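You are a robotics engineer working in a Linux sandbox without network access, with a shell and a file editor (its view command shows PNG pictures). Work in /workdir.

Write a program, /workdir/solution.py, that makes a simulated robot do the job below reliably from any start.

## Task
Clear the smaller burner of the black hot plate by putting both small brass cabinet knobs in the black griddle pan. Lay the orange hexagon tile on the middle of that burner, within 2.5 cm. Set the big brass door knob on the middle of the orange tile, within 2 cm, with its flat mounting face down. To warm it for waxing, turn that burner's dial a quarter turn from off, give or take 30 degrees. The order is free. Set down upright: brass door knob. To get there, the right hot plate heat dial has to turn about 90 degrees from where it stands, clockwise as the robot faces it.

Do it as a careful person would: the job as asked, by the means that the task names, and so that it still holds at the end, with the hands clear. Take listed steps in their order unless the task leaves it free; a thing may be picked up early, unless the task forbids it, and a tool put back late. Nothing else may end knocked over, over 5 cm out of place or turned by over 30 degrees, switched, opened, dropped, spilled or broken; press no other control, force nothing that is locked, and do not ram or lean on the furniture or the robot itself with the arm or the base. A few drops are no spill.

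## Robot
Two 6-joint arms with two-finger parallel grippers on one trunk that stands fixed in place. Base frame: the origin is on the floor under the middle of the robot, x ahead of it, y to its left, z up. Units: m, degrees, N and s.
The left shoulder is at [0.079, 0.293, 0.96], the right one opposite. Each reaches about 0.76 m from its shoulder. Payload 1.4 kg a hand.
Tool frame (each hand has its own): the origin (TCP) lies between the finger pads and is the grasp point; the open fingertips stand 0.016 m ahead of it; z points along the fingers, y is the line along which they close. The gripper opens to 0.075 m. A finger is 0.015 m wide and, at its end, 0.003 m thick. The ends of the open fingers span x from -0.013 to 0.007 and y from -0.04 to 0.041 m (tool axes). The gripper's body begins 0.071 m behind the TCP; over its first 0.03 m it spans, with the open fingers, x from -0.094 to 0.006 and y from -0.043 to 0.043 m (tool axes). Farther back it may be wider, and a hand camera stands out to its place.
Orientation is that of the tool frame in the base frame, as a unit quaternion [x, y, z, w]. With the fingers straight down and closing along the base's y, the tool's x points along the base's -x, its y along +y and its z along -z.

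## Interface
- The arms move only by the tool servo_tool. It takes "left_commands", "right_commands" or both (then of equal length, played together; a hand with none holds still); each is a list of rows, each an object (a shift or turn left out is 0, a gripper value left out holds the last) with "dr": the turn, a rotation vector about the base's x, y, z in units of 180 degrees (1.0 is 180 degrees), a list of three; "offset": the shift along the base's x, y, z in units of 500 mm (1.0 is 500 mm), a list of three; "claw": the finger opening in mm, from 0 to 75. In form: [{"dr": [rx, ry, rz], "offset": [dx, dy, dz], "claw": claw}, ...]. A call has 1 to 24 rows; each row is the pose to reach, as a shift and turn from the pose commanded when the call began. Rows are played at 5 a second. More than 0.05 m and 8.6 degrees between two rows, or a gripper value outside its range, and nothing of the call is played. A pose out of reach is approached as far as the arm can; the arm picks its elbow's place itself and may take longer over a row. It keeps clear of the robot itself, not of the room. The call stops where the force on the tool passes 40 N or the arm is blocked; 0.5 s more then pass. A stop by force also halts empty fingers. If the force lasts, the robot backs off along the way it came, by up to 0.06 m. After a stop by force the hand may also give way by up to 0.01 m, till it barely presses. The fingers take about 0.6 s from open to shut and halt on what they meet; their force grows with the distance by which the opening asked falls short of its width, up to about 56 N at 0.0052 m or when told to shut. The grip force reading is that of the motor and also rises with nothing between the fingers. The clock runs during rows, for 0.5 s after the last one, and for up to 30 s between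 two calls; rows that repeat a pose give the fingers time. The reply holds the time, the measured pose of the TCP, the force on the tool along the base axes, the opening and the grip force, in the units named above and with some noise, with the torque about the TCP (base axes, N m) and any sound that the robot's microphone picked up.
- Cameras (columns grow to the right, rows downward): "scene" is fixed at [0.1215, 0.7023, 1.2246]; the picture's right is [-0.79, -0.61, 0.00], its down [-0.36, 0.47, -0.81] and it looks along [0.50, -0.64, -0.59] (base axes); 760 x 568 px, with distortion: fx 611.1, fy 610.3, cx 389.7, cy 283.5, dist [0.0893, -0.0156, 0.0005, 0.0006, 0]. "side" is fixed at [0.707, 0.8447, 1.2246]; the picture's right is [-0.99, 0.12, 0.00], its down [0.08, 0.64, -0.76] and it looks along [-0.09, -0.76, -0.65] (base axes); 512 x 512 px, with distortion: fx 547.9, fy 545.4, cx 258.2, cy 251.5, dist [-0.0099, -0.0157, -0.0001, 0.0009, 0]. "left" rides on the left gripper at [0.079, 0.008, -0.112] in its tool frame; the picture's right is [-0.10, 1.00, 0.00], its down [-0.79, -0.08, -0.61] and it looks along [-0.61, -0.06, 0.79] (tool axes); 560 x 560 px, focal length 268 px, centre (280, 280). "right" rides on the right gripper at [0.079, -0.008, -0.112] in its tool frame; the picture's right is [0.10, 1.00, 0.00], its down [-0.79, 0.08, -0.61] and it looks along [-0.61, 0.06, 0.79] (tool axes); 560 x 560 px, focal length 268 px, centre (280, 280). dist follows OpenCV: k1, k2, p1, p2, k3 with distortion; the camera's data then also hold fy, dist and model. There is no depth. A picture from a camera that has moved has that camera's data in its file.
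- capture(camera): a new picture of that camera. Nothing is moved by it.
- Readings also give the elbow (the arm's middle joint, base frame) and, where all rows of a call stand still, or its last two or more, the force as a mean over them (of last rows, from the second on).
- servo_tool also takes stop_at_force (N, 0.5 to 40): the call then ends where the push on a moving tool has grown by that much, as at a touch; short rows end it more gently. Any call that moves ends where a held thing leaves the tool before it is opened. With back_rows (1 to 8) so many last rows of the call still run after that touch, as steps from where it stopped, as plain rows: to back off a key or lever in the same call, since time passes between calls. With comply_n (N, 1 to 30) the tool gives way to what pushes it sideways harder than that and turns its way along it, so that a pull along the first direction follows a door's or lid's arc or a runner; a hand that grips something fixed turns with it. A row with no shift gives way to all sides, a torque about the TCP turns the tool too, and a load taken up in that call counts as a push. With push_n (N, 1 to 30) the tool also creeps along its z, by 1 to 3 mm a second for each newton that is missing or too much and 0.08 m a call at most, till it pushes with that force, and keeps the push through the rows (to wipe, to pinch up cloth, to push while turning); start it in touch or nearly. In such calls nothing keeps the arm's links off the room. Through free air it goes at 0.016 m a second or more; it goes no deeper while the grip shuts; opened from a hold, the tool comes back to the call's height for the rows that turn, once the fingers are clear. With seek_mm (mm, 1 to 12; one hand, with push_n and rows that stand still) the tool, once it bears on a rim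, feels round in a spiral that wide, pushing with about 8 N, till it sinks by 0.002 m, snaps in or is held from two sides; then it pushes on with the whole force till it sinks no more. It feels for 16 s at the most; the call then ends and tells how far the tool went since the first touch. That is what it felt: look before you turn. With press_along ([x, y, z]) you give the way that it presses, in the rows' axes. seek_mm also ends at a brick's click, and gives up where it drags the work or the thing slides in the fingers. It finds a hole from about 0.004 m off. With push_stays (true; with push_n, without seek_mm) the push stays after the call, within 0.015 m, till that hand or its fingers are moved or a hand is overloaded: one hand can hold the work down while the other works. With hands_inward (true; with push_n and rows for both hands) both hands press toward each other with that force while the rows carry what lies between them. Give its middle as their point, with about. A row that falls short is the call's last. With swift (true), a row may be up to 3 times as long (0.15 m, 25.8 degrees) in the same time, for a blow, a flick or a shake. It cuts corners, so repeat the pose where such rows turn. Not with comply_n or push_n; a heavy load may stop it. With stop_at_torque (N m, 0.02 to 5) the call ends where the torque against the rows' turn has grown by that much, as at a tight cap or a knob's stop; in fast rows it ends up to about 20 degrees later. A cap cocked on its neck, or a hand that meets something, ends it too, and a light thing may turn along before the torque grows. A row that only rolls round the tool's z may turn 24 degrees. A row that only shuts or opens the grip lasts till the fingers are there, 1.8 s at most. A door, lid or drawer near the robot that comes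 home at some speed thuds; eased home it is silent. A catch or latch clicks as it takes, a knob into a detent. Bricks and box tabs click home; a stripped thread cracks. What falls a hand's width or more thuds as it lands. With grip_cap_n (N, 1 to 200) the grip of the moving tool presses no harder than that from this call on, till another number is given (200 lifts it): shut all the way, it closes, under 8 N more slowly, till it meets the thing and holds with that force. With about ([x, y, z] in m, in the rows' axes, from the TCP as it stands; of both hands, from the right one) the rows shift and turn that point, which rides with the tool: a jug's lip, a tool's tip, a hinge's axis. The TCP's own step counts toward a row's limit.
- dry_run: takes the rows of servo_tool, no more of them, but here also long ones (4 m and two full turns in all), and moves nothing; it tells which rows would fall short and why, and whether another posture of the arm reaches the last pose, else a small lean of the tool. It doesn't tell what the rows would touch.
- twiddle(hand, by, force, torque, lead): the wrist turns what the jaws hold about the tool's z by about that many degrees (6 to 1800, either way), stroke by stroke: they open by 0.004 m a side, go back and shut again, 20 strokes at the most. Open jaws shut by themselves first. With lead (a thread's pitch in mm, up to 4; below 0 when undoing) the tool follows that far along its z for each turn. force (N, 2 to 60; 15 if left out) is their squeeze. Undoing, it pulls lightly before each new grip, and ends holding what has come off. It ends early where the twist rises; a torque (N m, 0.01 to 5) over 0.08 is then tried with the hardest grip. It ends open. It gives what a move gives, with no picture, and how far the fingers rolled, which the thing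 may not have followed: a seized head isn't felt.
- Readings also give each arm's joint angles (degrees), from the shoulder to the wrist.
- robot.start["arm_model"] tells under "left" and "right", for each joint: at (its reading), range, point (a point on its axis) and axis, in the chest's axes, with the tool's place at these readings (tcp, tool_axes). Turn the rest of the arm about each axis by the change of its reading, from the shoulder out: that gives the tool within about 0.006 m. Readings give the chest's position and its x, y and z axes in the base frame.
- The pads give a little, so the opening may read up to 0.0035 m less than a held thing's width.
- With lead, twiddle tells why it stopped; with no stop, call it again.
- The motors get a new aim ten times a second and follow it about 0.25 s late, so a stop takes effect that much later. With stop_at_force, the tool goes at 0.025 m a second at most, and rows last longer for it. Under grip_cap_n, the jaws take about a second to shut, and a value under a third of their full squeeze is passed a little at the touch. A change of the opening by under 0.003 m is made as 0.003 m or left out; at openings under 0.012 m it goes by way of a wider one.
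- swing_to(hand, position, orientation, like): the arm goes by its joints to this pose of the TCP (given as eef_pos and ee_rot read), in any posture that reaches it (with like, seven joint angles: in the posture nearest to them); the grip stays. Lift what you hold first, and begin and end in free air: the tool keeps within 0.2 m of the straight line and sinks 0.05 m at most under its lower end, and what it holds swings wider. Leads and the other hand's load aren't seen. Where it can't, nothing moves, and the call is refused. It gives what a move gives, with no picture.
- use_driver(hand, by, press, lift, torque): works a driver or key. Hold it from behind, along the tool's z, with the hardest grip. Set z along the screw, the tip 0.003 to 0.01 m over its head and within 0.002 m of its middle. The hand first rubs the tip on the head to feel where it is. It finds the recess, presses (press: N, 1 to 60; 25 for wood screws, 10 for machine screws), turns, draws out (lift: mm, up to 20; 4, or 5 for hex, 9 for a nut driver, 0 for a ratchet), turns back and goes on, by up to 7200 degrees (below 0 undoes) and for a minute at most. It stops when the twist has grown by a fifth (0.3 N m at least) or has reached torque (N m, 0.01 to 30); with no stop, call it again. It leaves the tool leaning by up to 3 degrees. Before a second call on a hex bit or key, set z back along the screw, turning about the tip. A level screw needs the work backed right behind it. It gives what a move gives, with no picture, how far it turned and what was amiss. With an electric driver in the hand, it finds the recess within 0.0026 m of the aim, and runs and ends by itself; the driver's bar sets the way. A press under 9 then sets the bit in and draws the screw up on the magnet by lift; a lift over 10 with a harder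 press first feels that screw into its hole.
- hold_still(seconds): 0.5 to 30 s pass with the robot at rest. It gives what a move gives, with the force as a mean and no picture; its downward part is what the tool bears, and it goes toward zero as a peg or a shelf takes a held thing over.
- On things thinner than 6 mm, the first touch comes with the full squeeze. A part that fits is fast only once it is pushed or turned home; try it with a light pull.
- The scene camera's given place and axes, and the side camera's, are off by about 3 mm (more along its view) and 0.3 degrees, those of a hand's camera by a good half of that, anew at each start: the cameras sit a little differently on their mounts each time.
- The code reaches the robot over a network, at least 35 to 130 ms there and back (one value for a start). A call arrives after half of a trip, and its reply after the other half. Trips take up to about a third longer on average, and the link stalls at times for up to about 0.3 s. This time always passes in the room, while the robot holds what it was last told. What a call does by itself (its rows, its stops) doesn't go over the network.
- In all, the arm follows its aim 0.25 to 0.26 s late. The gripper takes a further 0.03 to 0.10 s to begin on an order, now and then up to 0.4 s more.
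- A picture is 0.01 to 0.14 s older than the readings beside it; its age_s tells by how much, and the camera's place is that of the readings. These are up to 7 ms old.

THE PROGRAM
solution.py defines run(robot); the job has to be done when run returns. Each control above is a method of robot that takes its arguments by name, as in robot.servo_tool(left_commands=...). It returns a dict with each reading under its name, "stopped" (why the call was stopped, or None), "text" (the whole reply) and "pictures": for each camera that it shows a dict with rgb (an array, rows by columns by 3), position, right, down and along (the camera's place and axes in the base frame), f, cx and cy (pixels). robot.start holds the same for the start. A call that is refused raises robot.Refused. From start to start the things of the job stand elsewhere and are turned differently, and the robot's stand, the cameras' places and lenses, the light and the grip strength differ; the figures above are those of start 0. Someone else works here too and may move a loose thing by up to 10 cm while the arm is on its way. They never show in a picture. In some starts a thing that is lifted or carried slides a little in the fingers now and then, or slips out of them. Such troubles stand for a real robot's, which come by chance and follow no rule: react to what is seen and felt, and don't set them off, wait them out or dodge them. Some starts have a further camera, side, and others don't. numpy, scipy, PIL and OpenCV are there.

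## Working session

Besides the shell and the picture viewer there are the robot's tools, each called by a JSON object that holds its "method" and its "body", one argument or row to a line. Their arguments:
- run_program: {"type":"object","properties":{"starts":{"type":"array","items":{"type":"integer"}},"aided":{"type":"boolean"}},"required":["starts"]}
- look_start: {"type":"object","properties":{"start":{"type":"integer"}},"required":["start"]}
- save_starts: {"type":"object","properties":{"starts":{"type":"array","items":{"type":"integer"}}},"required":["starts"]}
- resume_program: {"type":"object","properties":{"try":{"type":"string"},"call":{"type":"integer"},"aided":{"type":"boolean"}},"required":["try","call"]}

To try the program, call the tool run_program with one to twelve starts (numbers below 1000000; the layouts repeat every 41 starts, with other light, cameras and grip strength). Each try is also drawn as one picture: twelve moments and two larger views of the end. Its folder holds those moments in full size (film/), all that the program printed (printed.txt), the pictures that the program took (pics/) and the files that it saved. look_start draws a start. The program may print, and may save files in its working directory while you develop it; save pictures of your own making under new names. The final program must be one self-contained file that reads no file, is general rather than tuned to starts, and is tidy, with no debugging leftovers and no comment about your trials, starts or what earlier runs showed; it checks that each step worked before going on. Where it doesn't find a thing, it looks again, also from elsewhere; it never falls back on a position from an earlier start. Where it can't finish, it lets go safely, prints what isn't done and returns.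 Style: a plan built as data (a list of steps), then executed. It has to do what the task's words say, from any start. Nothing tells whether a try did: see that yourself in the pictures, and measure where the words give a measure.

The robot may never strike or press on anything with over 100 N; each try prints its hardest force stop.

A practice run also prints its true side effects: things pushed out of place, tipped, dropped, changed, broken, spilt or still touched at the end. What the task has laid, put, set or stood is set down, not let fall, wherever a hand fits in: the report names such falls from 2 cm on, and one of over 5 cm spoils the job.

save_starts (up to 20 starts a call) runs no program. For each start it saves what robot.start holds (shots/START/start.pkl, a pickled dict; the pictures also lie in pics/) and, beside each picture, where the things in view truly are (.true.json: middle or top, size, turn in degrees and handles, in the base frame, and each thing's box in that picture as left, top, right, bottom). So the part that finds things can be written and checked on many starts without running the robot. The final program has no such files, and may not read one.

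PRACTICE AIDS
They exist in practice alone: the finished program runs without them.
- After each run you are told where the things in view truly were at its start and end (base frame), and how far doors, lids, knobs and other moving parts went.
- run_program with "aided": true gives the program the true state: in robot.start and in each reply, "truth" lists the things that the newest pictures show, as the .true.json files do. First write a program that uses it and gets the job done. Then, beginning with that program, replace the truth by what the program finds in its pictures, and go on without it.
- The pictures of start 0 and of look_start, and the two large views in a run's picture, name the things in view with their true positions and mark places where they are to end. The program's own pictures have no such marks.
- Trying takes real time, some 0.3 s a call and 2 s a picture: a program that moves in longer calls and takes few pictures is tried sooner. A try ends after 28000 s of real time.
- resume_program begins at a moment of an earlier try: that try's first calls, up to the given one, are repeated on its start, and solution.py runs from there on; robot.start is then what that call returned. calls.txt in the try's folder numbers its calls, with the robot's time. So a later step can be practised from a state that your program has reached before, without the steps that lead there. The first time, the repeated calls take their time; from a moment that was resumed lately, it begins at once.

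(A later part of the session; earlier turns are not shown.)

```bash
cd /workdir/dev && cat p5.py p6.py
```

```text
# ---------------------------------------------------------------- the work place

# Heights are above the counter. The hot plate's own frame starts under the middle of its smaller burner,
# with x away from the dials and y toward the bigger burner.
COUNTER_HEIGHT = 0.44
PLATE_TOP, RING_TOP, BURNER_TOP, PAN_FLOOR, PAN_TOP = 0.0616, 0.0655, 0.075, 0.0795, 0.091
BURNER_RADIUS, RING_RADIUS, PAN_RADIUS, PAN_FLOOR_RADIUS = 0.0725, 0.0805, 0.125, 0.103
BIG_BURNER = np.array([0.0, 0.25, 0.0])
PLATE_LID = rectangle(-0.1248, 0.1238, -0.124, 0.374, PLATE_TOP)
PLATE_FOOT = rectangle(-0.1348, 0.1217, -0.1226, 0.373, 0.0097)
DIAL_FOOT, DIAL_AXIS, DIAL_WIDTH = np.array([-0.138, 0.0, 0.0375]), np.array([0.977, 0.0, -0.21]), 0.034
DIAL_RIM = DIAL_FOOT + circle(0.016, count=24) @ turn(1, -78).T
LANDMARKS = {
    "plate": np.r_[outline(PLATE_LID, FAR, DARK), outline(PLATE_FOOT, NEAR, DARK, closed=False),
                   outline(PLATE_FOOT[[3, 0]], NEAR, BRIGHT, closed=False),
                   outline(circle(RING_RADIUS, RING_TOP, 72), NEAR, BRIGHT)],
    "dials": np.r_[outline(DIAL_RIM, inside=BRIGHT), outline(DIAL_RIM + BIG_BURNER, inside=BRIGHT)],
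    "pan": np.r_[outline(circle(PAN_RADIUS, PAN_TOP, 72), FAR), outline(circle(PAN_RADIUS, PAN_TOP, 36), NEAR, BRIGHT, 1)],
    "counter": outline([0.9 * Y, 0 * Y], inside=BRIGHT, closed=False),
    "counter's end": outline([0 * X, 0.45 * X], inside=BRIGHT, closed=False),
}
# Where the poses of the landmarks and the errors of the cameras and joints stand among the fitted values.
SLOTS = {"plate": [0, 1, 2, 3], "dials": [0, 1, 2, 3], "pan": [4, 5, 2, 3], "counter": [6, 7, 2, 8], "counter's end": [6, 7, 2, 8],
         "scene": np.arange(9, 15), "side": np.arange(15, 21), "left": np.arange(21, 27), "right": np.arange(27, 33),
         "left play": np.arange(33, 39), "right play": np.arange(39, 45),
         "left base": np.arange(45, 48), "right base": np.arange(48, 51)}
POSE_DOUBT = [0.015, 0.015, 0.003, 3.0, 0.01, 0.01, 0.01, 0.01, 1.0]
CAMERA_DOUBT = [0.004] * 3 + [0.3] * 3
JOINT_DOUBT = [0.4, 0.3, 0.3, 2.8, 1.8, 2.8]
JOINT_PLAY = [0.2, 0.2, 0.25, 0.35, 0.3, 0.3]
BASE_DOUBT = [0.003] * 3
FIRST_SPREAD = np.diag(np.r_[POSE_DOUBT, 2 * CAMERA_DOUBT, 2 * JOINT_DOUBT, 2 * JOINT_PLAY, 2 * BASE_DOUBT] ** 2)
HOME, HOME_ERROR = np.array([0.0, 33.0, 80.0, 53.0, 0.0, 0.0]), np.array([0.005, 0.002, 0.002])
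FLEX = np.array([0.0, 0.0, 0.5, 0.8, 0.0, 0.0])


def arm_errors(side, values, joints):
    """Where an arm's base truly is, and what its true joint angles have beyond these read ones.

    Each joint has a lasting offset, some play, and flexes under the weight of the next link.
    The base is shifted so that the lasting offsets leave the TCP nearly in its place in the home posture.
    """
    lasting, play, shift = (values[..., SLOTS[side + part]] for part in ("", " play", " base"))
    base = arm_base(side) + HOME_ERROR * [1, SIDES[side], 1] + shift + forward(0, HOME)[0] - forward(0, HOME + lasting)[0]
    slopes = np.cumsum(joints) - joints[0] + WRIST_KINK * (np.arange(6) > 2)
    return base, lasting + play + FLEX * np.sin(np.radians(slopes))


def hand_hulls(opening):
    """Convex sets of points (tool axes) round the fingers and the gripper's body."""
    finger = np.array([[0.008, -0.001, 0.018], [-0.014, -0.001, 0.018], [0.008, 0.005, 0.018], [0.008, -0.001, -0.066],
                       [0.008, 0.03, -0.066], [0.008, 0.03, -0.05], [-0.085, -0.001, -0.055], [-0.085, 0.02, -0.055]])
    finger += opening / 2 * Y
    return [finger, finger * [1, -1, 1], grid([0.008, -0.09], [-0.058, 0.058], [-0.057, -0.085]),
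            grid([0.0, -0.088], [-0.044, 0.044], [-0.08, -0.17])]


class Site:
    """The hot plate, the pan and the counter, fitted together with the errors of the cameras and the joints."""

    def __init__(self, robot, arms):
        self.robot, self.arms = robot, arms
        self.values = np.zeros(len(FIRST_SPREAD))
        self.spread = FIRST_SPREAD.copy()
        self.last_looked = {side: arm.read_joints() for side, arm in arms.items()}
        self.fixed = [name for name in robot.start["pictures"] if name not in arms]

    def pose(self, landmark):
        return self.values[SLOTS[landmark]]

    def point(self, local, landmark="plate"):
        return placed(np.atleast_2d(local), self.pose(landmark)).reshape(np.shape(local))

    def local(self, points):
        """Points in the hot plate's own frame."""
        pose = self.pose("plate")
        return (points - pose[:3]) @ turn(2, pose[3])

    def solids(self):
        """What stands in the arms' way, by name. An oven with things on it adjoins the counter's right end."""
        _, _, floor, heading = self.pose("plate")
        along, pan = self.pose("counter")[3], self.pose("pan")[:3]
        return {
            "counter": Solid(self.point([0.26, 0.7, 0], "counter"), (0.26, 0.7), floor, along),
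            "oven": Solid(self.point([0.26, -0.3, 0], "counter"), (0.26, 0.3), floor + 0.3, along),
            "things on the oven": Solid(self.point([0.29, -0.3, 0], "counter"), (0.23, 0.295), floor + 0.47, along),
            "plate": Solid(self.point(PLATE_LID.mean(0)), tuple(np.ptp(PLATE_LID, axis=0)[:2] / 2), floor + PLATE_TOP, heading),
            "ring": Solid(self.point(0 * Z), (RING_RADIUS,), floor + RING_TOP),
            "burner": Solid(self.point(0 * Z), (BURNER_RADIUS,), floor + BURNER_TOP),
            "pan": Solid(pan, (PAN_FLOOR_RADIUS,), floor + PAN_FLOOR),
            "pan rim": Solid(pan, (PAN_RADIUS,), floor + PAN_TOP, hollow=PAN_FLOOR_RADIUS),
        }

    def view(self, camera):
        """A new picture, placed as well as is known, with the arms masked out."""
        view = View(self.robot.capture(camera=camera)["pictures"][camera])
        view.camera, view.mount = camera, (view.eye, view.axes)
        if camera in self.arms:
            view.joints = self.arms[camera].read_joints()
            tcp, axes = forward(arm_base(camera), view.joints)
            view.mount = (view.eye - tcp) @ axes, axes.T @ view.axes
        view.eye, view.axes = self.camera_pose(view, self.values)
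        for side, arm in self.arms.items():
            tcp, axes = arm.pose()
            for hull in hand_hulls(arm.opening()):
                view.cover(tcp + hull @ axes.T)
            if side != camera:
                bones = skeleton(arm.base, arm.joints())[:4]
                for ends in zip(bones, bones[1:]):
                    view.cover((np.array(ends)[:, None] + 0.06 * np.r_[np.eye(3), -np.eye(3)]).reshape(-1, 3))
        view.plain *= view.free
        return view

    def camera_pose(self, view, values):
        eye, axes = view.mount
        if view.camera not in self.arms:
            errors = values[..., SLOTS[view.camera]]
            return eye + errors[..., :3], spin(errors[..., 3:]) @ axes
        base, offset = arm_errors(view.camera, values, view.joints)
        tcp, tool = forward(base, view.joints + offset)
        return tcp + tool @ eye, tool @ axes

    def tracer(self, views, landmarks=LANDMARKS, thin=1):
        """A function that traces the landmarks in one of these views for trials of all the values."""
        screens = [self.solids()[name] for name in ("plate", "pan", "pan rim")]
        marks = {(view, name): LANDMARKS[name][in_sight(self.point(LANDMARKS[name][:, :3], name), view.eye, screens)][::thin]
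                 for view in views for name in landmarks}

        def draw(view, trials):
            eye, axes = self.camera_pose(view, trials)
            return np.concatenate([trace(marks[view, name], trials[:, SLOTS[name]], view, eye[:, None], axes)
                                   for name in landmarks], axis=1)
        return draw

    def adopt(self, values, spread, views):
        self.values, self.spread = values, spread
        for side, arm in self.arms.items():
            arm.base, arm.offset = arm_errors(side, values, arm.read_joints())
        for view in views:
            view.eye, view.axes = self.camera_pose(view, values)

    def align(self, view, landmarks, trials=5000):
        """Search as widely as the doubt goes for the values that explain a picture, then fit them.

        Returns the share of the marks in sight that found their edge.
        """
        views = [view]
        draw, sketch = self.tracer(views, landmarks), self.tracer(views, landmarks, thin=3)
        random, root = np.random.default_rng(0), np.linalg.cholesky(self.spread)
        steps = np.zeros((1, len(self.values)))
        for blur, width, kept in ((8, 1.2, 400), (4, 0.35, 150), (2.5, 0.18, 60), (1.5, 0.1, 30)):
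            steps = steps[random.integers(len(steps), size=trials)] + width * random.normal(size=(trials, len(self.values)))
            steps = steps[np.argsort(-edge_scores(views, sketch, self.values + steps @ root.T, blur))[:kept * trials // 5000]]
        fits = [fit_edges(views, draw, self.values, self.spread, self.values + root @ step) for step in (0 * steps[0], *steps[::3])]
        values, spread, found, sought = max(fits, key=lambda fit: fit[2] - np.square(np.linalg.solve(root, fit[0] - self.values)).sum() / 2)
        self.adopt(values, spread, views)
        return found / (sought + 10)

    def refit(self, views, landmarks):
        """Fit all values afresh to these views."""
        prior = np.where(np.arange(len(self.values)) < len(POSE_DOUBT), self.values, 0)
        self.adopt(*fit_edges(views, self.tracer(views, landmarks), prior, FIRST_SPREAD, self.values, (4, 3, 2))[:2], views)

    def search(self, views, landmark, places):
        """Put a landmark at that one of these places in the hot plate's frame where its outline shows best."""
        poses = np.c_[self.point(places), np.full(len(places), self.pose("plate")[3])]
        scores = edge_scores(views, lambda view, trials: trace(LANDMARKS[landmark], trials, view), poses, 1.5)
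        self.values[SLOTS[landmark]] = poses[scores.argmax()]

    def find_plate(self, views):
        body = np.r_[outline(PLATE_LID, FAR, DARK, 0.04), outline(PLATE_FOOT, NEAR, DARK, 0.04)]
        rings = np.r_[outline(circle(BURNER_RADIUS, BURNER_TOP, 12), spacing=1),
                      outline(circle(PAN_RADIUS, PAN_TOP) + BIG_BURNER, spacing=1)]
        poses = grid(np.arange(0.3, 0.85, 0.015), np.arange(-0.65, 0.5, 0.015), [COUNTER_HEIGHT], np.arange(-60, 61, 4))
        scores = edge_scores(views, lambda view, trials: trace(body, trials, view), poses, 5)
        best = np.argsort(-scores)[:3000]
        scores = scores[best] + edge_scores(views, lambda view, trials: trace(rings, trials, view), poses[best], 4)
        self.values[SLOTS["plate"]] = poses[best[scores.argmax()]]
        self.values[SLOTS["pan"][:2]] = self.point(BIG_BURNER)[:2]

    def survey(self, fixed, hands):
        """Find the landmarks and the arms' errors from scratch. Returns whether the hands' pictures bear them out."""
        self.adopt(np.zeros(len(FIRST_SPREAD)), FIRST_SPREAD.copy(), fixed + hands)
        self.find_plate(fixed)
        for view in fixed:
            self.align(view, ["plate"])
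        self.search(fixed, "pan", BIG_BURNER + grid(*[np.arange(-0.06, 0.061, 0.003)] * 2, [0]))
        self.search(fixed, "counter", grid(np.arange(-0.45, -0.14, 0.002), [-0.3], [0]))
        self.refit(fixed, ["plate", "pan", "counter"])
        shares = [self.align(view, ["plate", "pan", "counter"]) for view in hands]
        self.search(fixed + hands, "counter's end", grid([self.local(self.pose("counter")[:3])[0]], np.arange(-0.8, -0.2, 0.002), [0]))
        self.refit(fixed + hands, LANDMARKS)
        return min(shares) > 0.38

    def update(self, view, afresh=False):
        """Let a new picture of a hand's camera correct that arm's joint offsets; afresh, little is taken as known."""
        lasting, play = SLOTS[view.camera], SLOTS[f"{view.camera} play"]
        kept = np.ones(len(self.values))
        kept[play] = 0.8 * np.exp(-np.abs(view.joints - self.last_looked[view.camera]).max() / 30)
        self.values = kept * self.values
        self.spread = self.spread * np.outer(kept, kept) + FIRST_SPREAD * (1 - kept ** 2)
        self.spread[lasting, lasting] += afresh * np.square(JOINT_DOUBT) / 2
        self.last_looked[view.camera] = view.joints
        return self.align(view, LANDMARKS, 5000 if afresh else 2000)


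# ---------------------------------------------------------------- the loose things

BOX_HALF, BOX_HEIGHT, BOX_BAND = (0.045, 0.03), 0.05, 0.013
TILE_CORNER, TILE_FLAT, TILE_THICKNESS = 0.045, 0.039, 0.007


def lathe(*profile):
    """Convex pieces of a round thing, from (radius, height) pairs."""
    return np.array([np.r_[circle(*low), circle(*high)] for low, high in zip(profile, profile[1:])])


@dataclass(eq=False)
class Thing:
    """A loose thing: how it looks, and its middle and axes as last seen."""
    name: str
    colour: str
    pieces: np.ndarray
    middle: np.ndarray = None
    axes: np.ndarray = None

    def __post_init__(self):
        self.radius, self.height = self.pieces[..., 0].max(), np.ptp(self.pieces[..., 2])
        self.pieces = self.pieces - (self.pieces[..., 2].max() - self.height / 2) * Z

    def seen(self):
        return self.middle is not None

    def rise(self, axes):
        """How high the middle is above what the thing rests on."""
        return self.height / 2 if abs(axes[2, 2]) > 0.7 else self.radius

    def base(self):
        return self.middle - self.rise(self.axes) * Z

    def solid(self):
        radius = self.radius if abs(self.axes[2, 2]) > 0.7 else np.hypot(self.radius, self.height / 2)
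        return Solid(self.middle, (radius,), self.middle[2] + self.rise(self.axes))

    def area(self, view, middle):
        """Roughly how many pixels it fills where nothing hides it."""
        return 1.2 * self.radius * self.height * (view.focal[0] / np.linalg.norm(middle - view.eye)) ** 2

    def overlap(self, view, middle, axes):
        """Of the pixels that it would fill in that pose: the evidence for it, those of its colour, those in sight."""
        pixels = view.pixels(middle + self.pieces @ axes.T)
        low = np.maximum(pixels.min((0, 1)) - 2, 0).astype(int)
        high = np.minimum(pixels.max((0, 1)) + 3, view.size).astype(int)
        if pixels.min() < -9e3 or np.any(high <= low):
            return np.zeros(3)
        mask = np.zeros((high - low)[::-1], np.uint8)
        for piece in (pixels - low) * 16:
            cv2.fillConvexPoly(mask, cv2.convexHull(piece.astype(np.int32)), 255, cv2.LINE_AA, 4)
        window = np.s_[low[1]:high[1], low[0]:high[0]]
        colour, plain = view.colours[self.colour][window] * mask / 255, view.plain[window] * (mask / 255)
        return np.array([colour.sum() - 0.4 * plain.sum(), colour.sum(), colour.sum() + plain.sum()])

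    def fit(self, views, pose_of, units):
        """The pose pose_of(values), for values near 0, in which it shows best, and the evidence for that pose."""
        def evidence(values):
            return sum(self.overlap(view, *pose_of(values))[0] / area for view, area in zip(views, areas))

        values = np.zeros(len(units))
        areas = [self.area(view, pose_of(values)[0]) for view in views]
        best = evidence(values)
        for size in (8, 4, 2, 1, 0.5):
            for _ in range(4):
                trials = values + size * np.r_[np.diag(units), -np.diag(units)]
                scores = [evidence(trial) for trial in trials]
                if max(scores) <= best:
                    break
                values, best = trials[np.argmax(scores)], max(scores)
        return pose_of(values), best

    def fit_resting(self, views, middle, axes):
        """The same for a thing that may only have slid and turned on its support."""
        units = [0.001, 0.001] if self.colour == "brass" and abs(axes[2, 2]) > 0.7 else [0.001, 0.001, 2.0]
        return self.fit(views, lambda values: (middle + [*values[:2], 0], turn(2, sum(values[2:])) @ axes), units)

    def share(self, views, middle, axes):
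        """Which share of it shows its colour, as far as it is in sight, in the picture that shows it best."""
        return max(coloured / (seen + 25) for _, coloured, seen in (self.overlap(view, middle, axes) for view in views))

    def screen(self, view, solids):
        """Leave those pixels out of a picture in which one of the solids stands before the thing."""
        size = np.hypot(self.radius, self.height / 2) + 0.01
        points = self.middle + grid(*[np.linspace(-size, size, 41)] * 2) @ square_to(self.middle - view.eye)
        hidden = ~in_sight(points, view.eye, [solid for solid in solids if solid.top > self.base()[2] + 0.004])
        reach = 1 + 0.08 * size * view.focal[0] / np.linalg.norm(self.middle - view.eye)
        for pixel in view.pixels(points[hidden]):
            cv2.circle(view.plain, np.int32(pixel), int(reach), 0, -1)

    def erase(self, views):
        """Take the thing out of the pictures' colour maps, so that it is not found twice."""
        for view in views:
            mask = np.zeros_like(view.free)
            for piece in view.pixels(self.middle + self.pieces @ self.axes.T):
                if piece.min() > -9e3:
                    cv2.fillConvexPoly(mask, cv2.convexHull(piece.astype(np.int32)), 1)
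            kept = 1 - cv2.dilate(mask, np.ones((7, 7), np.uint8))
            view.colours[self.colour] *= kept
            view.plain *= kept


def make_things():
    knob = lathe((0.0125, 0), (0.015, 0.0045), (0.006, 0.0125), (0.005, 0.021), (0.009, 0.025))
    return [Thing("tile", "orange", np.r_[circle(TILE_CORNER, 0, 6), circle(TILE_CORNER, TILE_THICKNESS, 6)][None]),
            Thing("door knob", "brass", lathe((0.031, 0), (0.031, 0.005), (0.012, 0.012), (0.011, 0.03), (0.024, 0.041),
                                              (0.027, 0.05), (0.016, 0.064))),
            Thing("first cabinet knob", "brass", knob), Thing("second cabinet knob", "brass", knob)]


def find(thing, views, solids, heights=()):
    """Search pictures for a thing that rests on one of the solids or at one of the heights. Returns its pose."""
    places = []
    for view in views:
        count, _, stats, centres = cv2.connectedComponentsWithStats(np.uint8(view.colours[thing.colour] > 0.5))
        for centre in centres[1:][stats[1:, cv2.CC_STAT_AREA] > 12]:
            for top in {solid.top for solid in solids} | set(heights):
                place = view.at_height(centre, top + thing.height / 2)
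                under = support(solids, place)
                if under == top or top in heights and 0 < under < top:
                    places.append(place)
    places.sort(key=lambda place: -sum(thing.overlap(view, place, np.eye(3))[0] / thing.area(view, place) for view in views))
    distinct = [place for index, place in enumerate(places)
                if all(np.linalg.norm(place - other) > 0.008 for other in places[:index])]
    fits = [thing.fit_resting(views, place, np.eye(3)) for place in distinct[:4]]
    if fits:
        pose, _ = max(fits, key=lambda fit: fit[1])
        return pose, thing.share(views, *pose)
    return None, 0


def find_box(tile, views, box):
    """The box under the tile, by the blue band along the foot of its long sides.

    Unless the pictures clearly say otherwise, it is where it was last seen, or else under the tile's middle.
    """
    along, up = np.r_[grid(np.linspace(-0.9, 0.9, 10), [-1, 1]), grid([-1, 1], np.linspace(-0.5, 0.5, 10))].T
    inner, outer = (np.stack([along * (BOX_HALF[0] + margin), 0 * up + BOX_HALF[1], BOX_BAND / 2 + up * (BOX_BAND / 2 + margin)], 1)
                    for margin in (-0.003, 0.003))
    foot, shifts = np.r_[tile.base() - BOX_HEIGHT * Z, 0], np.linspace(-0.042, 0.042, 29)
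    likely = foot + grid([0], [0], [0], np.arange(180))
    if box and box.rim_distance(tile.middle) < 0:
        likely = np.array([[*box.centre, box.heading]])
    poses = np.r_[likely, foot + grid(shifts, shifts, [0], np.arange(0, 180, 4))]
    scores = 14.0 * (np.arange(len(poses)) < len(likely))
    for view in views:
        averted = (level(poses[:, 3] + 90) * (view.eye - poses[:, :3])).sum(1) < 0
        facing = poses + np.outer(averted, [0, 0, 0, 180])
        for rim, sign in ((inner, 1), (outer, -1)):
            scores += sign * view.sample(view.blue * view.free, view.pixels(placed(rim, facing))).sum(1)
    best = poses[scores.argmax()]
    return Solid(best[:3], BOX_HALF, tile.base()[2], best[3])


def read_dial(view, foot, heading):
    """How far the dial's fin is turned clockwise from upright (-45 to 135), and how clearly it shows (0 to 1)."""
    axis, right = turn(2, heading) @ DIAL_AXIS, level(heading - 90)
    across, up = np.meshgrid(*[np.linspace(-0.012, 0.012, 49)] * 2)
    pixels = view.pixels(foot - 0.012 * axis + across[..., None] * right + up[..., None] * np.cross(right, axis))
    face = cv2.remap(view.tone, pixels.astype(np.float32), None, cv2.INTER_LINEAR)
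    upward, rightward = np.gradient(cv2.GaussianBlur(face, (0, 0), 1.5))
    slope = (rightward + 1j * upward) * (np.hypot(across, up) < 0.011) * view.sample(view.free, pixels)
    ways = slope ** 2 / (np.abs(slope) + 0.02)
    return (45 - np.degrees(np.angle(ways.sum())) / 2) % 180 - 45, np.abs(ways.sum()) / (np.abs(ways).sum() + 1)
```

```bash
cd /workdir/dev && cat p7.py
```

```text
# ---------------------------------------------------------------- choosing poses

BLOCKED = 25.0
FINGERTIP = 0.016
PUSH_DEPTH = 0.0055
PARKED = np.array([0.0, -8.0, 108.0, 66.0, 0.0, 0.0])
ROOM = 0.02


@dataclass
class Move:
    """Tool poses that one arm is to pass in their order, and how hard that is for it."""
    arm: Arm
    tcps: np.ndarray
    axes: np.ndarray
    opening: float
    cost: float = 0.0
    index: int = 0
    shift: np.ndarray = 0.0
    slide: np.ndarray = 0.0

    def pose(self, index):
        return self.tcps[index] + self.shift, self.axes[index]


@dataclass
class Grasp:
    """How a thing is taken: the opening, the widths that mean a hold, its weight and the squeeze (N).

    Each hold of a round thing: a point of the tool (x, z), its height over the thing's middle, a cost.
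    """
    opening: float
    width: tuple
    weight: float
    squeeze: float
    holds: tuple = ()


TILE_GRASP = Grasp(0.06, (0.0035, 0.01), 0.8, 200)
KNOB_GRASP = Grasp(0.05, (0.018, 0.04), 0.4, 18, (
    (-0.003, 0.006, 0.0045, 0), (-0.005, 0.011, 0.0065, 1.5), (-0.003, 0.014, 0.0095, 8), (-0.004, 0.017, 0.01, 12),
    (-0.005, 0.02, 0.01, 18), (-0.006, 0.023, 0.01, 24), (-0.007, 0.026, 0.01, 30)))
DOOR_KNOB_GRASP = Grasp(0.075, (0.052, 0.068), 2.4, 200, (
    (-0.005, 0.003, 0.014, 0), (-0.005, 0.009, 0.018, 1.5), (-0.005, 0.012, 0.024, 8), (-0.004, 0.016, 0.028, 12),
    (-0.005, 0.02, 0.029, 18), (-0.007, 0.025, 0.029, 24), (-0.009, 0.03, 0.029, 30)))


def tightness(room):
    """A cost that sets in where the room (1 is ample) gets short, and rises steeply where there is none."""
    return np.maximum(1 - room, 0) ** 2 + 50 * np.maximum(-room, 0)


def strain(arm, tcps, axes, opening, solids):
    """How hard each row of poses is for an arm: little reach to spare, joints near their ends, little clearance."""
    joints, spare = inverse(arm.base, tcps, np.broadcast_to(axes, tcps.shape + (3,)), arm.offset)
    low, high = joints - arm.offset - JOINT_LOW, JOINT_HIGH - joints + arm.offset
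    low[..., 2] = high[..., 1] = np.inf
    cost = tightness((spare.min(-1) - 0.001) / 0.008) + tightness(np.minimum(low, high).min((-1, -2)) / 5)
    near = np.argwhere(cost < BLOCKED)
    for batch in np.array_split(near, len(near) // 200 + 1):
        rows = tuple(batch.T)
        cost[rows] += tightness(arm.room(joints[rows], hand_balls(opening), solids).min(-1) / 0.003)
    return cost


def easiest(arms, tcps, axes, opening, solids, costs, what):
    """The easiest among rows of poses, for any of the arms."""
    moves = []
    for arm in arms:
        totals = costs + strain(arm, tcps, axes, opening, solids)
        best = totals.argmin()
        moves.append(Move(arm, tcps[best], np.broadcast_to(axes[best], tcps[best].shape + (3,)), opening, totals[best], best))
    return cheapest([move for move in moves if move.cost < BLOCKED], what)


def cheapest(moves, what):
    if not moves:
        raise Trouble(f"no arm can {what}")
    return min(moves, key=lambda move: move.cost)


def possible(plan, cases):
    """The moves for those of the cases that can be planned."""
    moves = []
    for case in cases:
        with suppress(Trouble):
            moves.append(plan(*case))
    return moves


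def bearing(arm, points):
    return heading_of(points - arm.base)


def grown(solids, wider, higher):
    return [Solid(solid.centre, np.add(solid.half, wider), solid.top + higher, solid.heading) for solid in solids]


def plan_route(arm, goal, balls, solids):
    """Joint angles to pass on the way to a goal: none if the way is clear, else raised, drawn-in or stretched ones."""
    ends = np.array([arm.target + arm.offset, goal])
    tcps, axes = forward(arm.base, ends)
    room_at_ends = arm.room(ends, balls, solids)
    routes = [ends]
    for back, rise in sorted(grid([-0.1, -0.05, 0, 0.06, 0.12, 0.2], np.arange(0, 0.42, 0.02)), key=lambda way: abs(way) @ [2, 1])[1:]:
        vias = tcps - back * level(bearing(arm, tcps))
        vias[:, 2] = np.maximum(vias[:, 2], vias[:, 2].min() + rise)
        vias = np.clip(arm.solve(vias, axes), JOINT_LOW + arm.offset, JOINT_HIGH + arm.offset)
        routes.append(np.array([ends[0], *(via for via, end in zip(vias, ends) if np.abs(via - end).max() > 0.1), goal]))
    lacks = []
    for route in routes:
        joints = np.concatenate([np.linspace(start, end, 25) for start, end in zip(route, route[1:])])
        gone = np.linalg.norm(forward(arm.base, joints)[0][:, None] - tcps, axis=-1)
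        needed = np.minimum((room_at_ends + 0.2 * gone).min(-1), ROOM)
        lacks.append((needed - arm.room(joints, balls, solids)).max())
        if lacks[-1] < 0.003:
            break
    if min(lacks) > ROOM:
        raise Trouble(f"there is no clear way for the {arm.side} arm")
    return routes[np.argmin(lacks)][1:]


def plan_lookout(arm, point, solids, aside=0.0):
    """A pose from which the hand's camera looks down on a point, well clear of the fingers."""
    turned, pitch, distance = grid(np.arange(-60, 61, 15), np.arange(40, 101, 10), np.arange(0.24, 0.61, 0.04)).T
    axes = attitude(bearing(arm, point) + turned, pitch)
    tcps = point - np.einsum("nij,nj->ni", axes, [0.079, 0, -0.112] + distance[:, None] * [-0.35, 0, 0.94])
    costs = ((turned - aside) / 30) ** 2 + ((pitch - 75) / 25) ** 2 + ((distance - 0.32) / 0.1) ** 2
    return easiest([arm], tcps[:, None], axes[:, None], 0.075, grown(solids, 0.04, 0.06), costs, "look there")


def plan_park(arm, points, eyes, solids):
    """A drawn-in pose that hides these points as little as can be from the eyes of the fixed cameras."""
    outward, raised = grid(np.arange(-30, 41, 10), [0, 10, 20]).T
    joints = PARKED + np.outer(SIDES[arm.side] * outward, np.eye(6)[0]) + np.outer(raised, [0, -1, 0, 1, 0, 0])
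    _, elbow, wrist, knuckle, axes = skeleton(arm.base, joints)
    tcps = knuckle + axes @ WRIST_TO_TCP
    parts = np.stack([elbow, (elbow + wrist) / 2, wrist, knuckle, tcps - 0.09 * axes[..., 2], tcps], 1)
    sights = np.concatenate([np.linspace(eye, points, 40) for eye in eyes], axis=1)
    gaps = np.linalg.norm(parts[:, :, None, None] - sights, axis=-1).min((1, 2))
    costs = 10 * np.clip((0.11 - gaps) / 0.05, 0, 1).mean(1) + (np.abs(outward - 15) + raised) / 50
    return easiest([arm], tcps[:, None], axes[:, None], 0.075, grown(solids, 0.02, 0.02), costs, "get out of the way")


def plan_carry(arms, grasp, start, goals, stops, solids):
    """Moves to take a round thing whose middle is at start and to put it at one of the goals.

    Where no arm reaches both, it goes to one of the stops from which an arm can take it on.
    Each move's poses: where the hand looks, where it lines up, where it holds the thing.
    """
    places = np.r_[[start], goals, stops]
    pitch, hold = grid(np.arange(24, 77, 4), range(len(grasp.holds))).T
    holds = np.array(grasp.holds)[hold.astype(int)]
    turned = np.arange(-60, 61, 15)
    options = []
    for arm in arms:
        axes = attitude(bearing(arm, places)[:, None, None] + turned, pitch[:, None])
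        grip = places[:, None, None] + holds[:, None, 2:3] * Z - holds[:, None, :1] * axes[..., 0] - holds[:, None, 1:2] * axes[..., 2]
        lined_up = grip - 0.035 * axes[..., 2] + 0.005 * Z
        tcps = np.stack([lined_up + 0.06 * Z, lined_up, grip], -2)
        costs = strain(arm, tcps, axes[..., None, :, :], grasp.opening, solids) + (turned / 70) ** 2
        costs += (holds[:, 3] + ((pitch - 55) / 22) ** 2)[:, None] / 2
        options.append((tcps, axes, costs))
    ease = np.array([costs.min(-1) for *_, costs in options])
    ease[ease > BLOCKED] = np.inf
    hops = (ease[:, :, None] + ease[:, None]).min((0, 3))
    onward = hops[1:, 1:1 + len(goals)].min(1) + 6
    onward[:len(goals)] = np.arange(len(goals)) * 0.02
    end = 1 + np.argmin(hops[0, 1:] + onward)
    if np.isinf(hops[0, end] + onward[end - 1]):
        raise Trouble("no arm can carry it there")
    side, style = np.unravel_index((ease[:, 0] + ease[:, end]).argmin(), ease[:, 0].shape)
    tcps, axes, costs = options[side]
    moves = []
    for place in (0, end):
        best = place, style, costs[place, style].argmin()
        moves.append(Move(arms[side], tcps[best], np.array([axes[best]] * 3), grasp.opening, costs[best]))
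    return *moves, places[end]


def plan_drag(arm, thing, opening, solids):
    """A move that draws a pinched thing a little nearer. Its poses: drawn and eased up, down again, backed off, lifted."""
    turned, distance = grid(np.arange(-45, 46, 15), [0.01, 0.016, 0.022]).T
    slides = -distance[:, None] * level(bearing(arm, thing.middle) + turned)
    spots, (tcp, axes) = thing.middle + slides, arm.pose()
    costs = (turned / 45) ** 2 + (distance.max() - distance) / 0.004 + 10 * ~even(solids, spots, thing.radius + 0.002)
    costs += BLOCKED * (support(solids, spots) != support(solids, thing.middle))
    tcps = tcp + slides[:, None] + np.outer([0.004, 0, 0.005, 0.06], Z) - np.outer([0, 0, 0.035, 0.035], axes[:, 2])
    move = easiest([arm], tcps, np.broadcast_to(axes, (len(tcps), 1, 3, 3)), opening, solids, costs, f"draw the {thing.name} nearer")
    return replace(move, slide=slides[move.index])


def tile_sides(axes):
    """The outward normals of the tile's sides as fingers meet them: they point where its corners show."""
    return circle(1, count=6) @ axes.T


def tile_corners(axes):
    return circle(TILE_CORNER, count=6) @ (axes @ turn(2, 30)).T


def tile_entry(tile, points, way):
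    """How far points have to go along a level way till they meet the tile's outline (infinite if they miss it)."""
    sides = tile_sides(tile.axes)
    gaps, closing = (points - tile.middle) @ sides.T - TILE_FLAT, -(way @ sides.T)
    closing = np.where(np.abs(closing) < 1e-6, 1e-6, closing)
    entry = np.where(closing > 0, gaps / closing, -np.inf).max(-1)
    return np.where(entry < np.where(closing < 0, gaps / closing, np.inf).min(-1), entry, np.inf)


def plan_push(arms, tile, way, distance, headings, rolls, opening, depths, solids):
    """A move that slides the tile along a way by a distance, with the fingertips at one of the depths under its top.

    The fingers should meet the tile with a steep edge, as they would ride up on a sloping one.
    Its poses: where the hand looks, just above the start, the start, the end, backed off, lifted.
    """
    heading, pitch, roll, depth, gap = grid(headings, np.arange(25, 91, 5), rolls, depths, [0.009, 0.003]).T
    axes = attitude(heading, pitch, roll)
    edge = [(x, FINGERTIP) for x in np.linspace(-0.013, 0.007, 8)] + [(0.007, z) for z in np.linspace(-0.008, 0.014, 12)]
    tips = np.array([(x, side * (opening / 2 + y), z) for x, z in edge for y in (0, 0.003) for side in (1, -1)])
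    tips = tips @ np.swapaxes(axes, 1, 2)
    top = tile.middle[2] + TILE_THICKNESS / 2
    rise = tips[..., 2] - tips[..., 2].min(1, keepdims=True)
    low = rise < depth[:, None]
    tcps = tile.middle - 0.1 * way - (tips * low[..., None]).sum(1) / low.sum(1)[:, None]
    tcps[:, 2] = top - depth - tips[..., 2].min(1)
    entries = np.minimum(tile_entry(tile, tcps[:, None] + tips, way), 0.2)
    travel, lowest_travel = (np.where(band, entries, 0.2).min(1) for band in (low, rise < 0.0015))
    costs = 3 * ((lowest_travel - travel) / depth) ** 2 + (max(depths) - depth + 0.009 - gap) / 0.002 + BLOCKED * (travel == 0.2)
    costs += ((pitch - 70 + 0.4 * np.abs(roll)) / 25) ** 2
    ahead = np.where([1, 1, 1, 0, 0, 0], -gap[:, None], distance + np.array([0, 0, 0, 0.003, -0.016, -0.016]))
    above = np.array([0.075, 0.022, 0, 0, 0, 0.04])
    tcps = (tcps + travel[:, None] * way)[:, None] + ahead[..., None] * way + above[:, None] * Z
    return replace(easiest(arms, tcps, axes[:, None], opening, solids, costs, "push the tile"), slide=distance * way)


def plan_nudge(arms, tile, way, distance, solids):
    """A push with the shut fingers, from any side."""
    return plan_push(arms, tile, way, distance, np.arange(-90, 91, 10), [-90, 0, 90], 0, [PUSH_DEPTH], solids)


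def plan_draw(arms, tile, inward, distance, overhang, goal, solids):
    """A push toward an overhang at which the tile can be taken, best with two fingers astride what it lies on."""
    drawn = replace(tile, middle=tile.middle - distance * inward)
    scoop = cheapest(possible(plan_scoop, [(arm, drawn, inward, overhang, goal, solids) for arm in arms]), "get under the tile")
    stroke = arms, tile, -inward, min(distance, 0.06)
    moves = possible(plan_push, [(*stroke, [heading_of(inward)], [0], opening, depths, solids)
                                 for opening, depths in ((0.07, [0.014, 0.01, 0.007]), (0.045, [PUSH_DEPTH]))])
    moves += possible(plan_nudge, [(*stroke, solids)])
    move = cheapest([replace(move, cost=move.cost + (0.07 - move.opening) / 0.012) for move in moves], "push the tile")
    return replace(move, cost=move.cost + scoop.cost + distance / 0.03)


def upper_side(axes):
    """The way from the lower finger to the upper one, for a hand that is rolled on its side."""
    return axes[..., 1] * np.sign(axes[..., 2:, 1])


def plan_scoop(arm, tile, inward, overhang, goal, solids):
    """A move that slips one finger under the overhanging tile and tilts it up on its far edge, ready to be pinched.

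    Its poses: where the hand looks, before the tile, under it, at the pinch. Its cost includes laying it at the goal.
    """
    turned, pitch, roll = grid(np.arange(-45, 46, 7.5), np.arange(18, 60, 3), [-90, 90]).T
    heading, slope = heading_of(inward) + turned, np.tan(np.radians(pitch))
    axes, way = attitude(heading, pitch, roll), level(heading)
    corners = tile_corners(tile.axes)
    beyond = np.maximum(-corners @ inward - (-corners @ inward).max() + 0.008, 0)
    aim = tile.middle + beyond @ corners / beyond.sum() + 0.012 * inward - TILE_THICKNESS / 2 * Z
    near = aim + tile_entry(tile, aim, way)[:, None] * way
    edge = (tile.middle + corners) @ inward
    room = (edge.min() + overhang - near @ inward - 0.009 * np.abs(np.sin(np.radians(turned)))) / (way @ inward)
    reach = (room - 0.003 - 0.002 * slope) / (1 + 0.7 * slope ** 2)
    length = ((tile.middle + corners - near[:, None]) * way[:, None]).sum(-1).max(1)
    along, up, opening = axes[..., 2], upper_side(axes), TILE_GRASP.opening
    middle_line = 0.003 * axes[..., 0] - FINGERTIP * along
    under = near + reach[:, None] * way - (reach * slope + 0.004)[:, None] * Z + middle_line + opening / 2 * up
    depth = reach * np.hypot(1, slope)
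    pinched = near + length[:, None] * way + (depth + 0.003 - length)[:, None] * along + middle_line + TILE_THICKNESS / 2 * up
    before = under - (reach + 0.012)[:, None] * way
    costs = ((pitch - 18) / 14) ** 2 + (np.maximum(0.022 - depth, 0) / 0.005) ** 2 + (turned / 50) ** 2
    tcps = np.stack([before + 0.06 * Z, before, under, pinched], 1)
    move = easiest([arm], tcps, axes[:, None], opening, solids, costs, "get under the tile")
    return replace(move, cost=move.cost + plan_lay(arm, move.axes[-1], 0.04 * Z, turn(0, 90), goal, solids).cost)


def tilted(tile, tool):
    """The tile's pose once it is tilted up on its far edge to lie between fingers that point that way."""
    way = level(heading_of(tool[:, 2]))
    pivot = tile.base() + (tile_corners(tile.axes) @ way).max() * way
    tilt = spin(np.cross(Z, way) * np.degrees(np.arcsin(-tool[2, 2])))
    return pivot + tilt @ (tile.middle - pivot), tilt @ tile.axes


def plan_lay(arm, tool, middle, axes_in_hand, goal, solids):
    """A move that lays the pinched tile (its pose in tool axes) with its lower face's middle at the goal, or near it.

    Its poses: above the place, with the far edge down, with the lower finger down, drawn out, lifted.
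    """
    roll = 90 * np.sign(tool[2, 1])
    short, turned, pitch = grid(np.arange(0, 0.061, 0.005), np.arange(-45, 46, 7.5), np.arange(22, 52, 3)).T
    heading = bearing(arm, goal) + turned
    axes, way = attitude(heading, pitch, roll), level(heading)
    along, up, opening = axes[..., 2], upper_side(axes), 0.036
    far = tile_corners(axes_in_hand)[:, 2].max()
    pivot = goal - short[:, None] * level(bearing(arm, goal)) + far * way
    touching = pivot - far * along + TILE_THICKNESS / 2 * up - axes @ middle
    lever = far + middle[2] - FINGERTIP
    lowered = touching + lever * (along - way) + (opening - TILE_THICKNESS) / 2 * up
    lowered[:, 2] += 0.002 + 0.003 * up[:, 2]
    out = lowered - (2 * far - lever + 0.01) * way
    costs = ((pitch - 32) / 10) ** 2 + (turned / 60) ** 2 + short / 0.006
    tcps = np.stack([touching + 0.025 * Z, touching, lowered, out, out + 0.06 * Z], 1)
    return easiest([arm], tcps, axes[:, None], opening, solids, costs, "lay the tile on the burner")


def plan_turn(arms, foot, heading, angle, solids):
    """A move that turns the dial clockwise by the angle or a part of it, with the fingers slanted to its axis.

    Its poses: where the hand looks, lined up, twelve along the stroke, drawn back. Also returns the stroke.
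    """
    first, slant, part = grid(np.arange(-100, 41, 10), np.arange(0, 43, 7), [1, 0.5]).T
    axis = turn(2, heading) @ DIAL_AXIS
    rolls = first[:, None] + part[:, None] * angle * np.r_[0, 0, np.linspace(0, 1, 12), 1]
    facing = attitude(heading, -np.degrees(np.arcsin(axis[2])))
    axes = facing @ turn(2, rolls) @ turn(1, slant)[:, None]
    hold = np.array([-0.004, 0, 0.011])
    depth = (FINGERTIP - hold[2]) * np.cos(np.radians(slant)) + (0.013 + hold[0]) * np.sin(np.radians(slant))
    back = depth[:, None] + np.r_[0.045, 0.03, np.full(12, -0.003), 0.035]
    tcps = foot - back[..., None] * axis - axes @ hold + np.r_[0.06, np.zeros(14)][:, None] * Z
    move = easiest(arms, tcps, axes, 0.05, solids, (slant / 25) ** 2 + 8 * (1 - part), "turn the dial")
    return move, angle * part[move.index]
```

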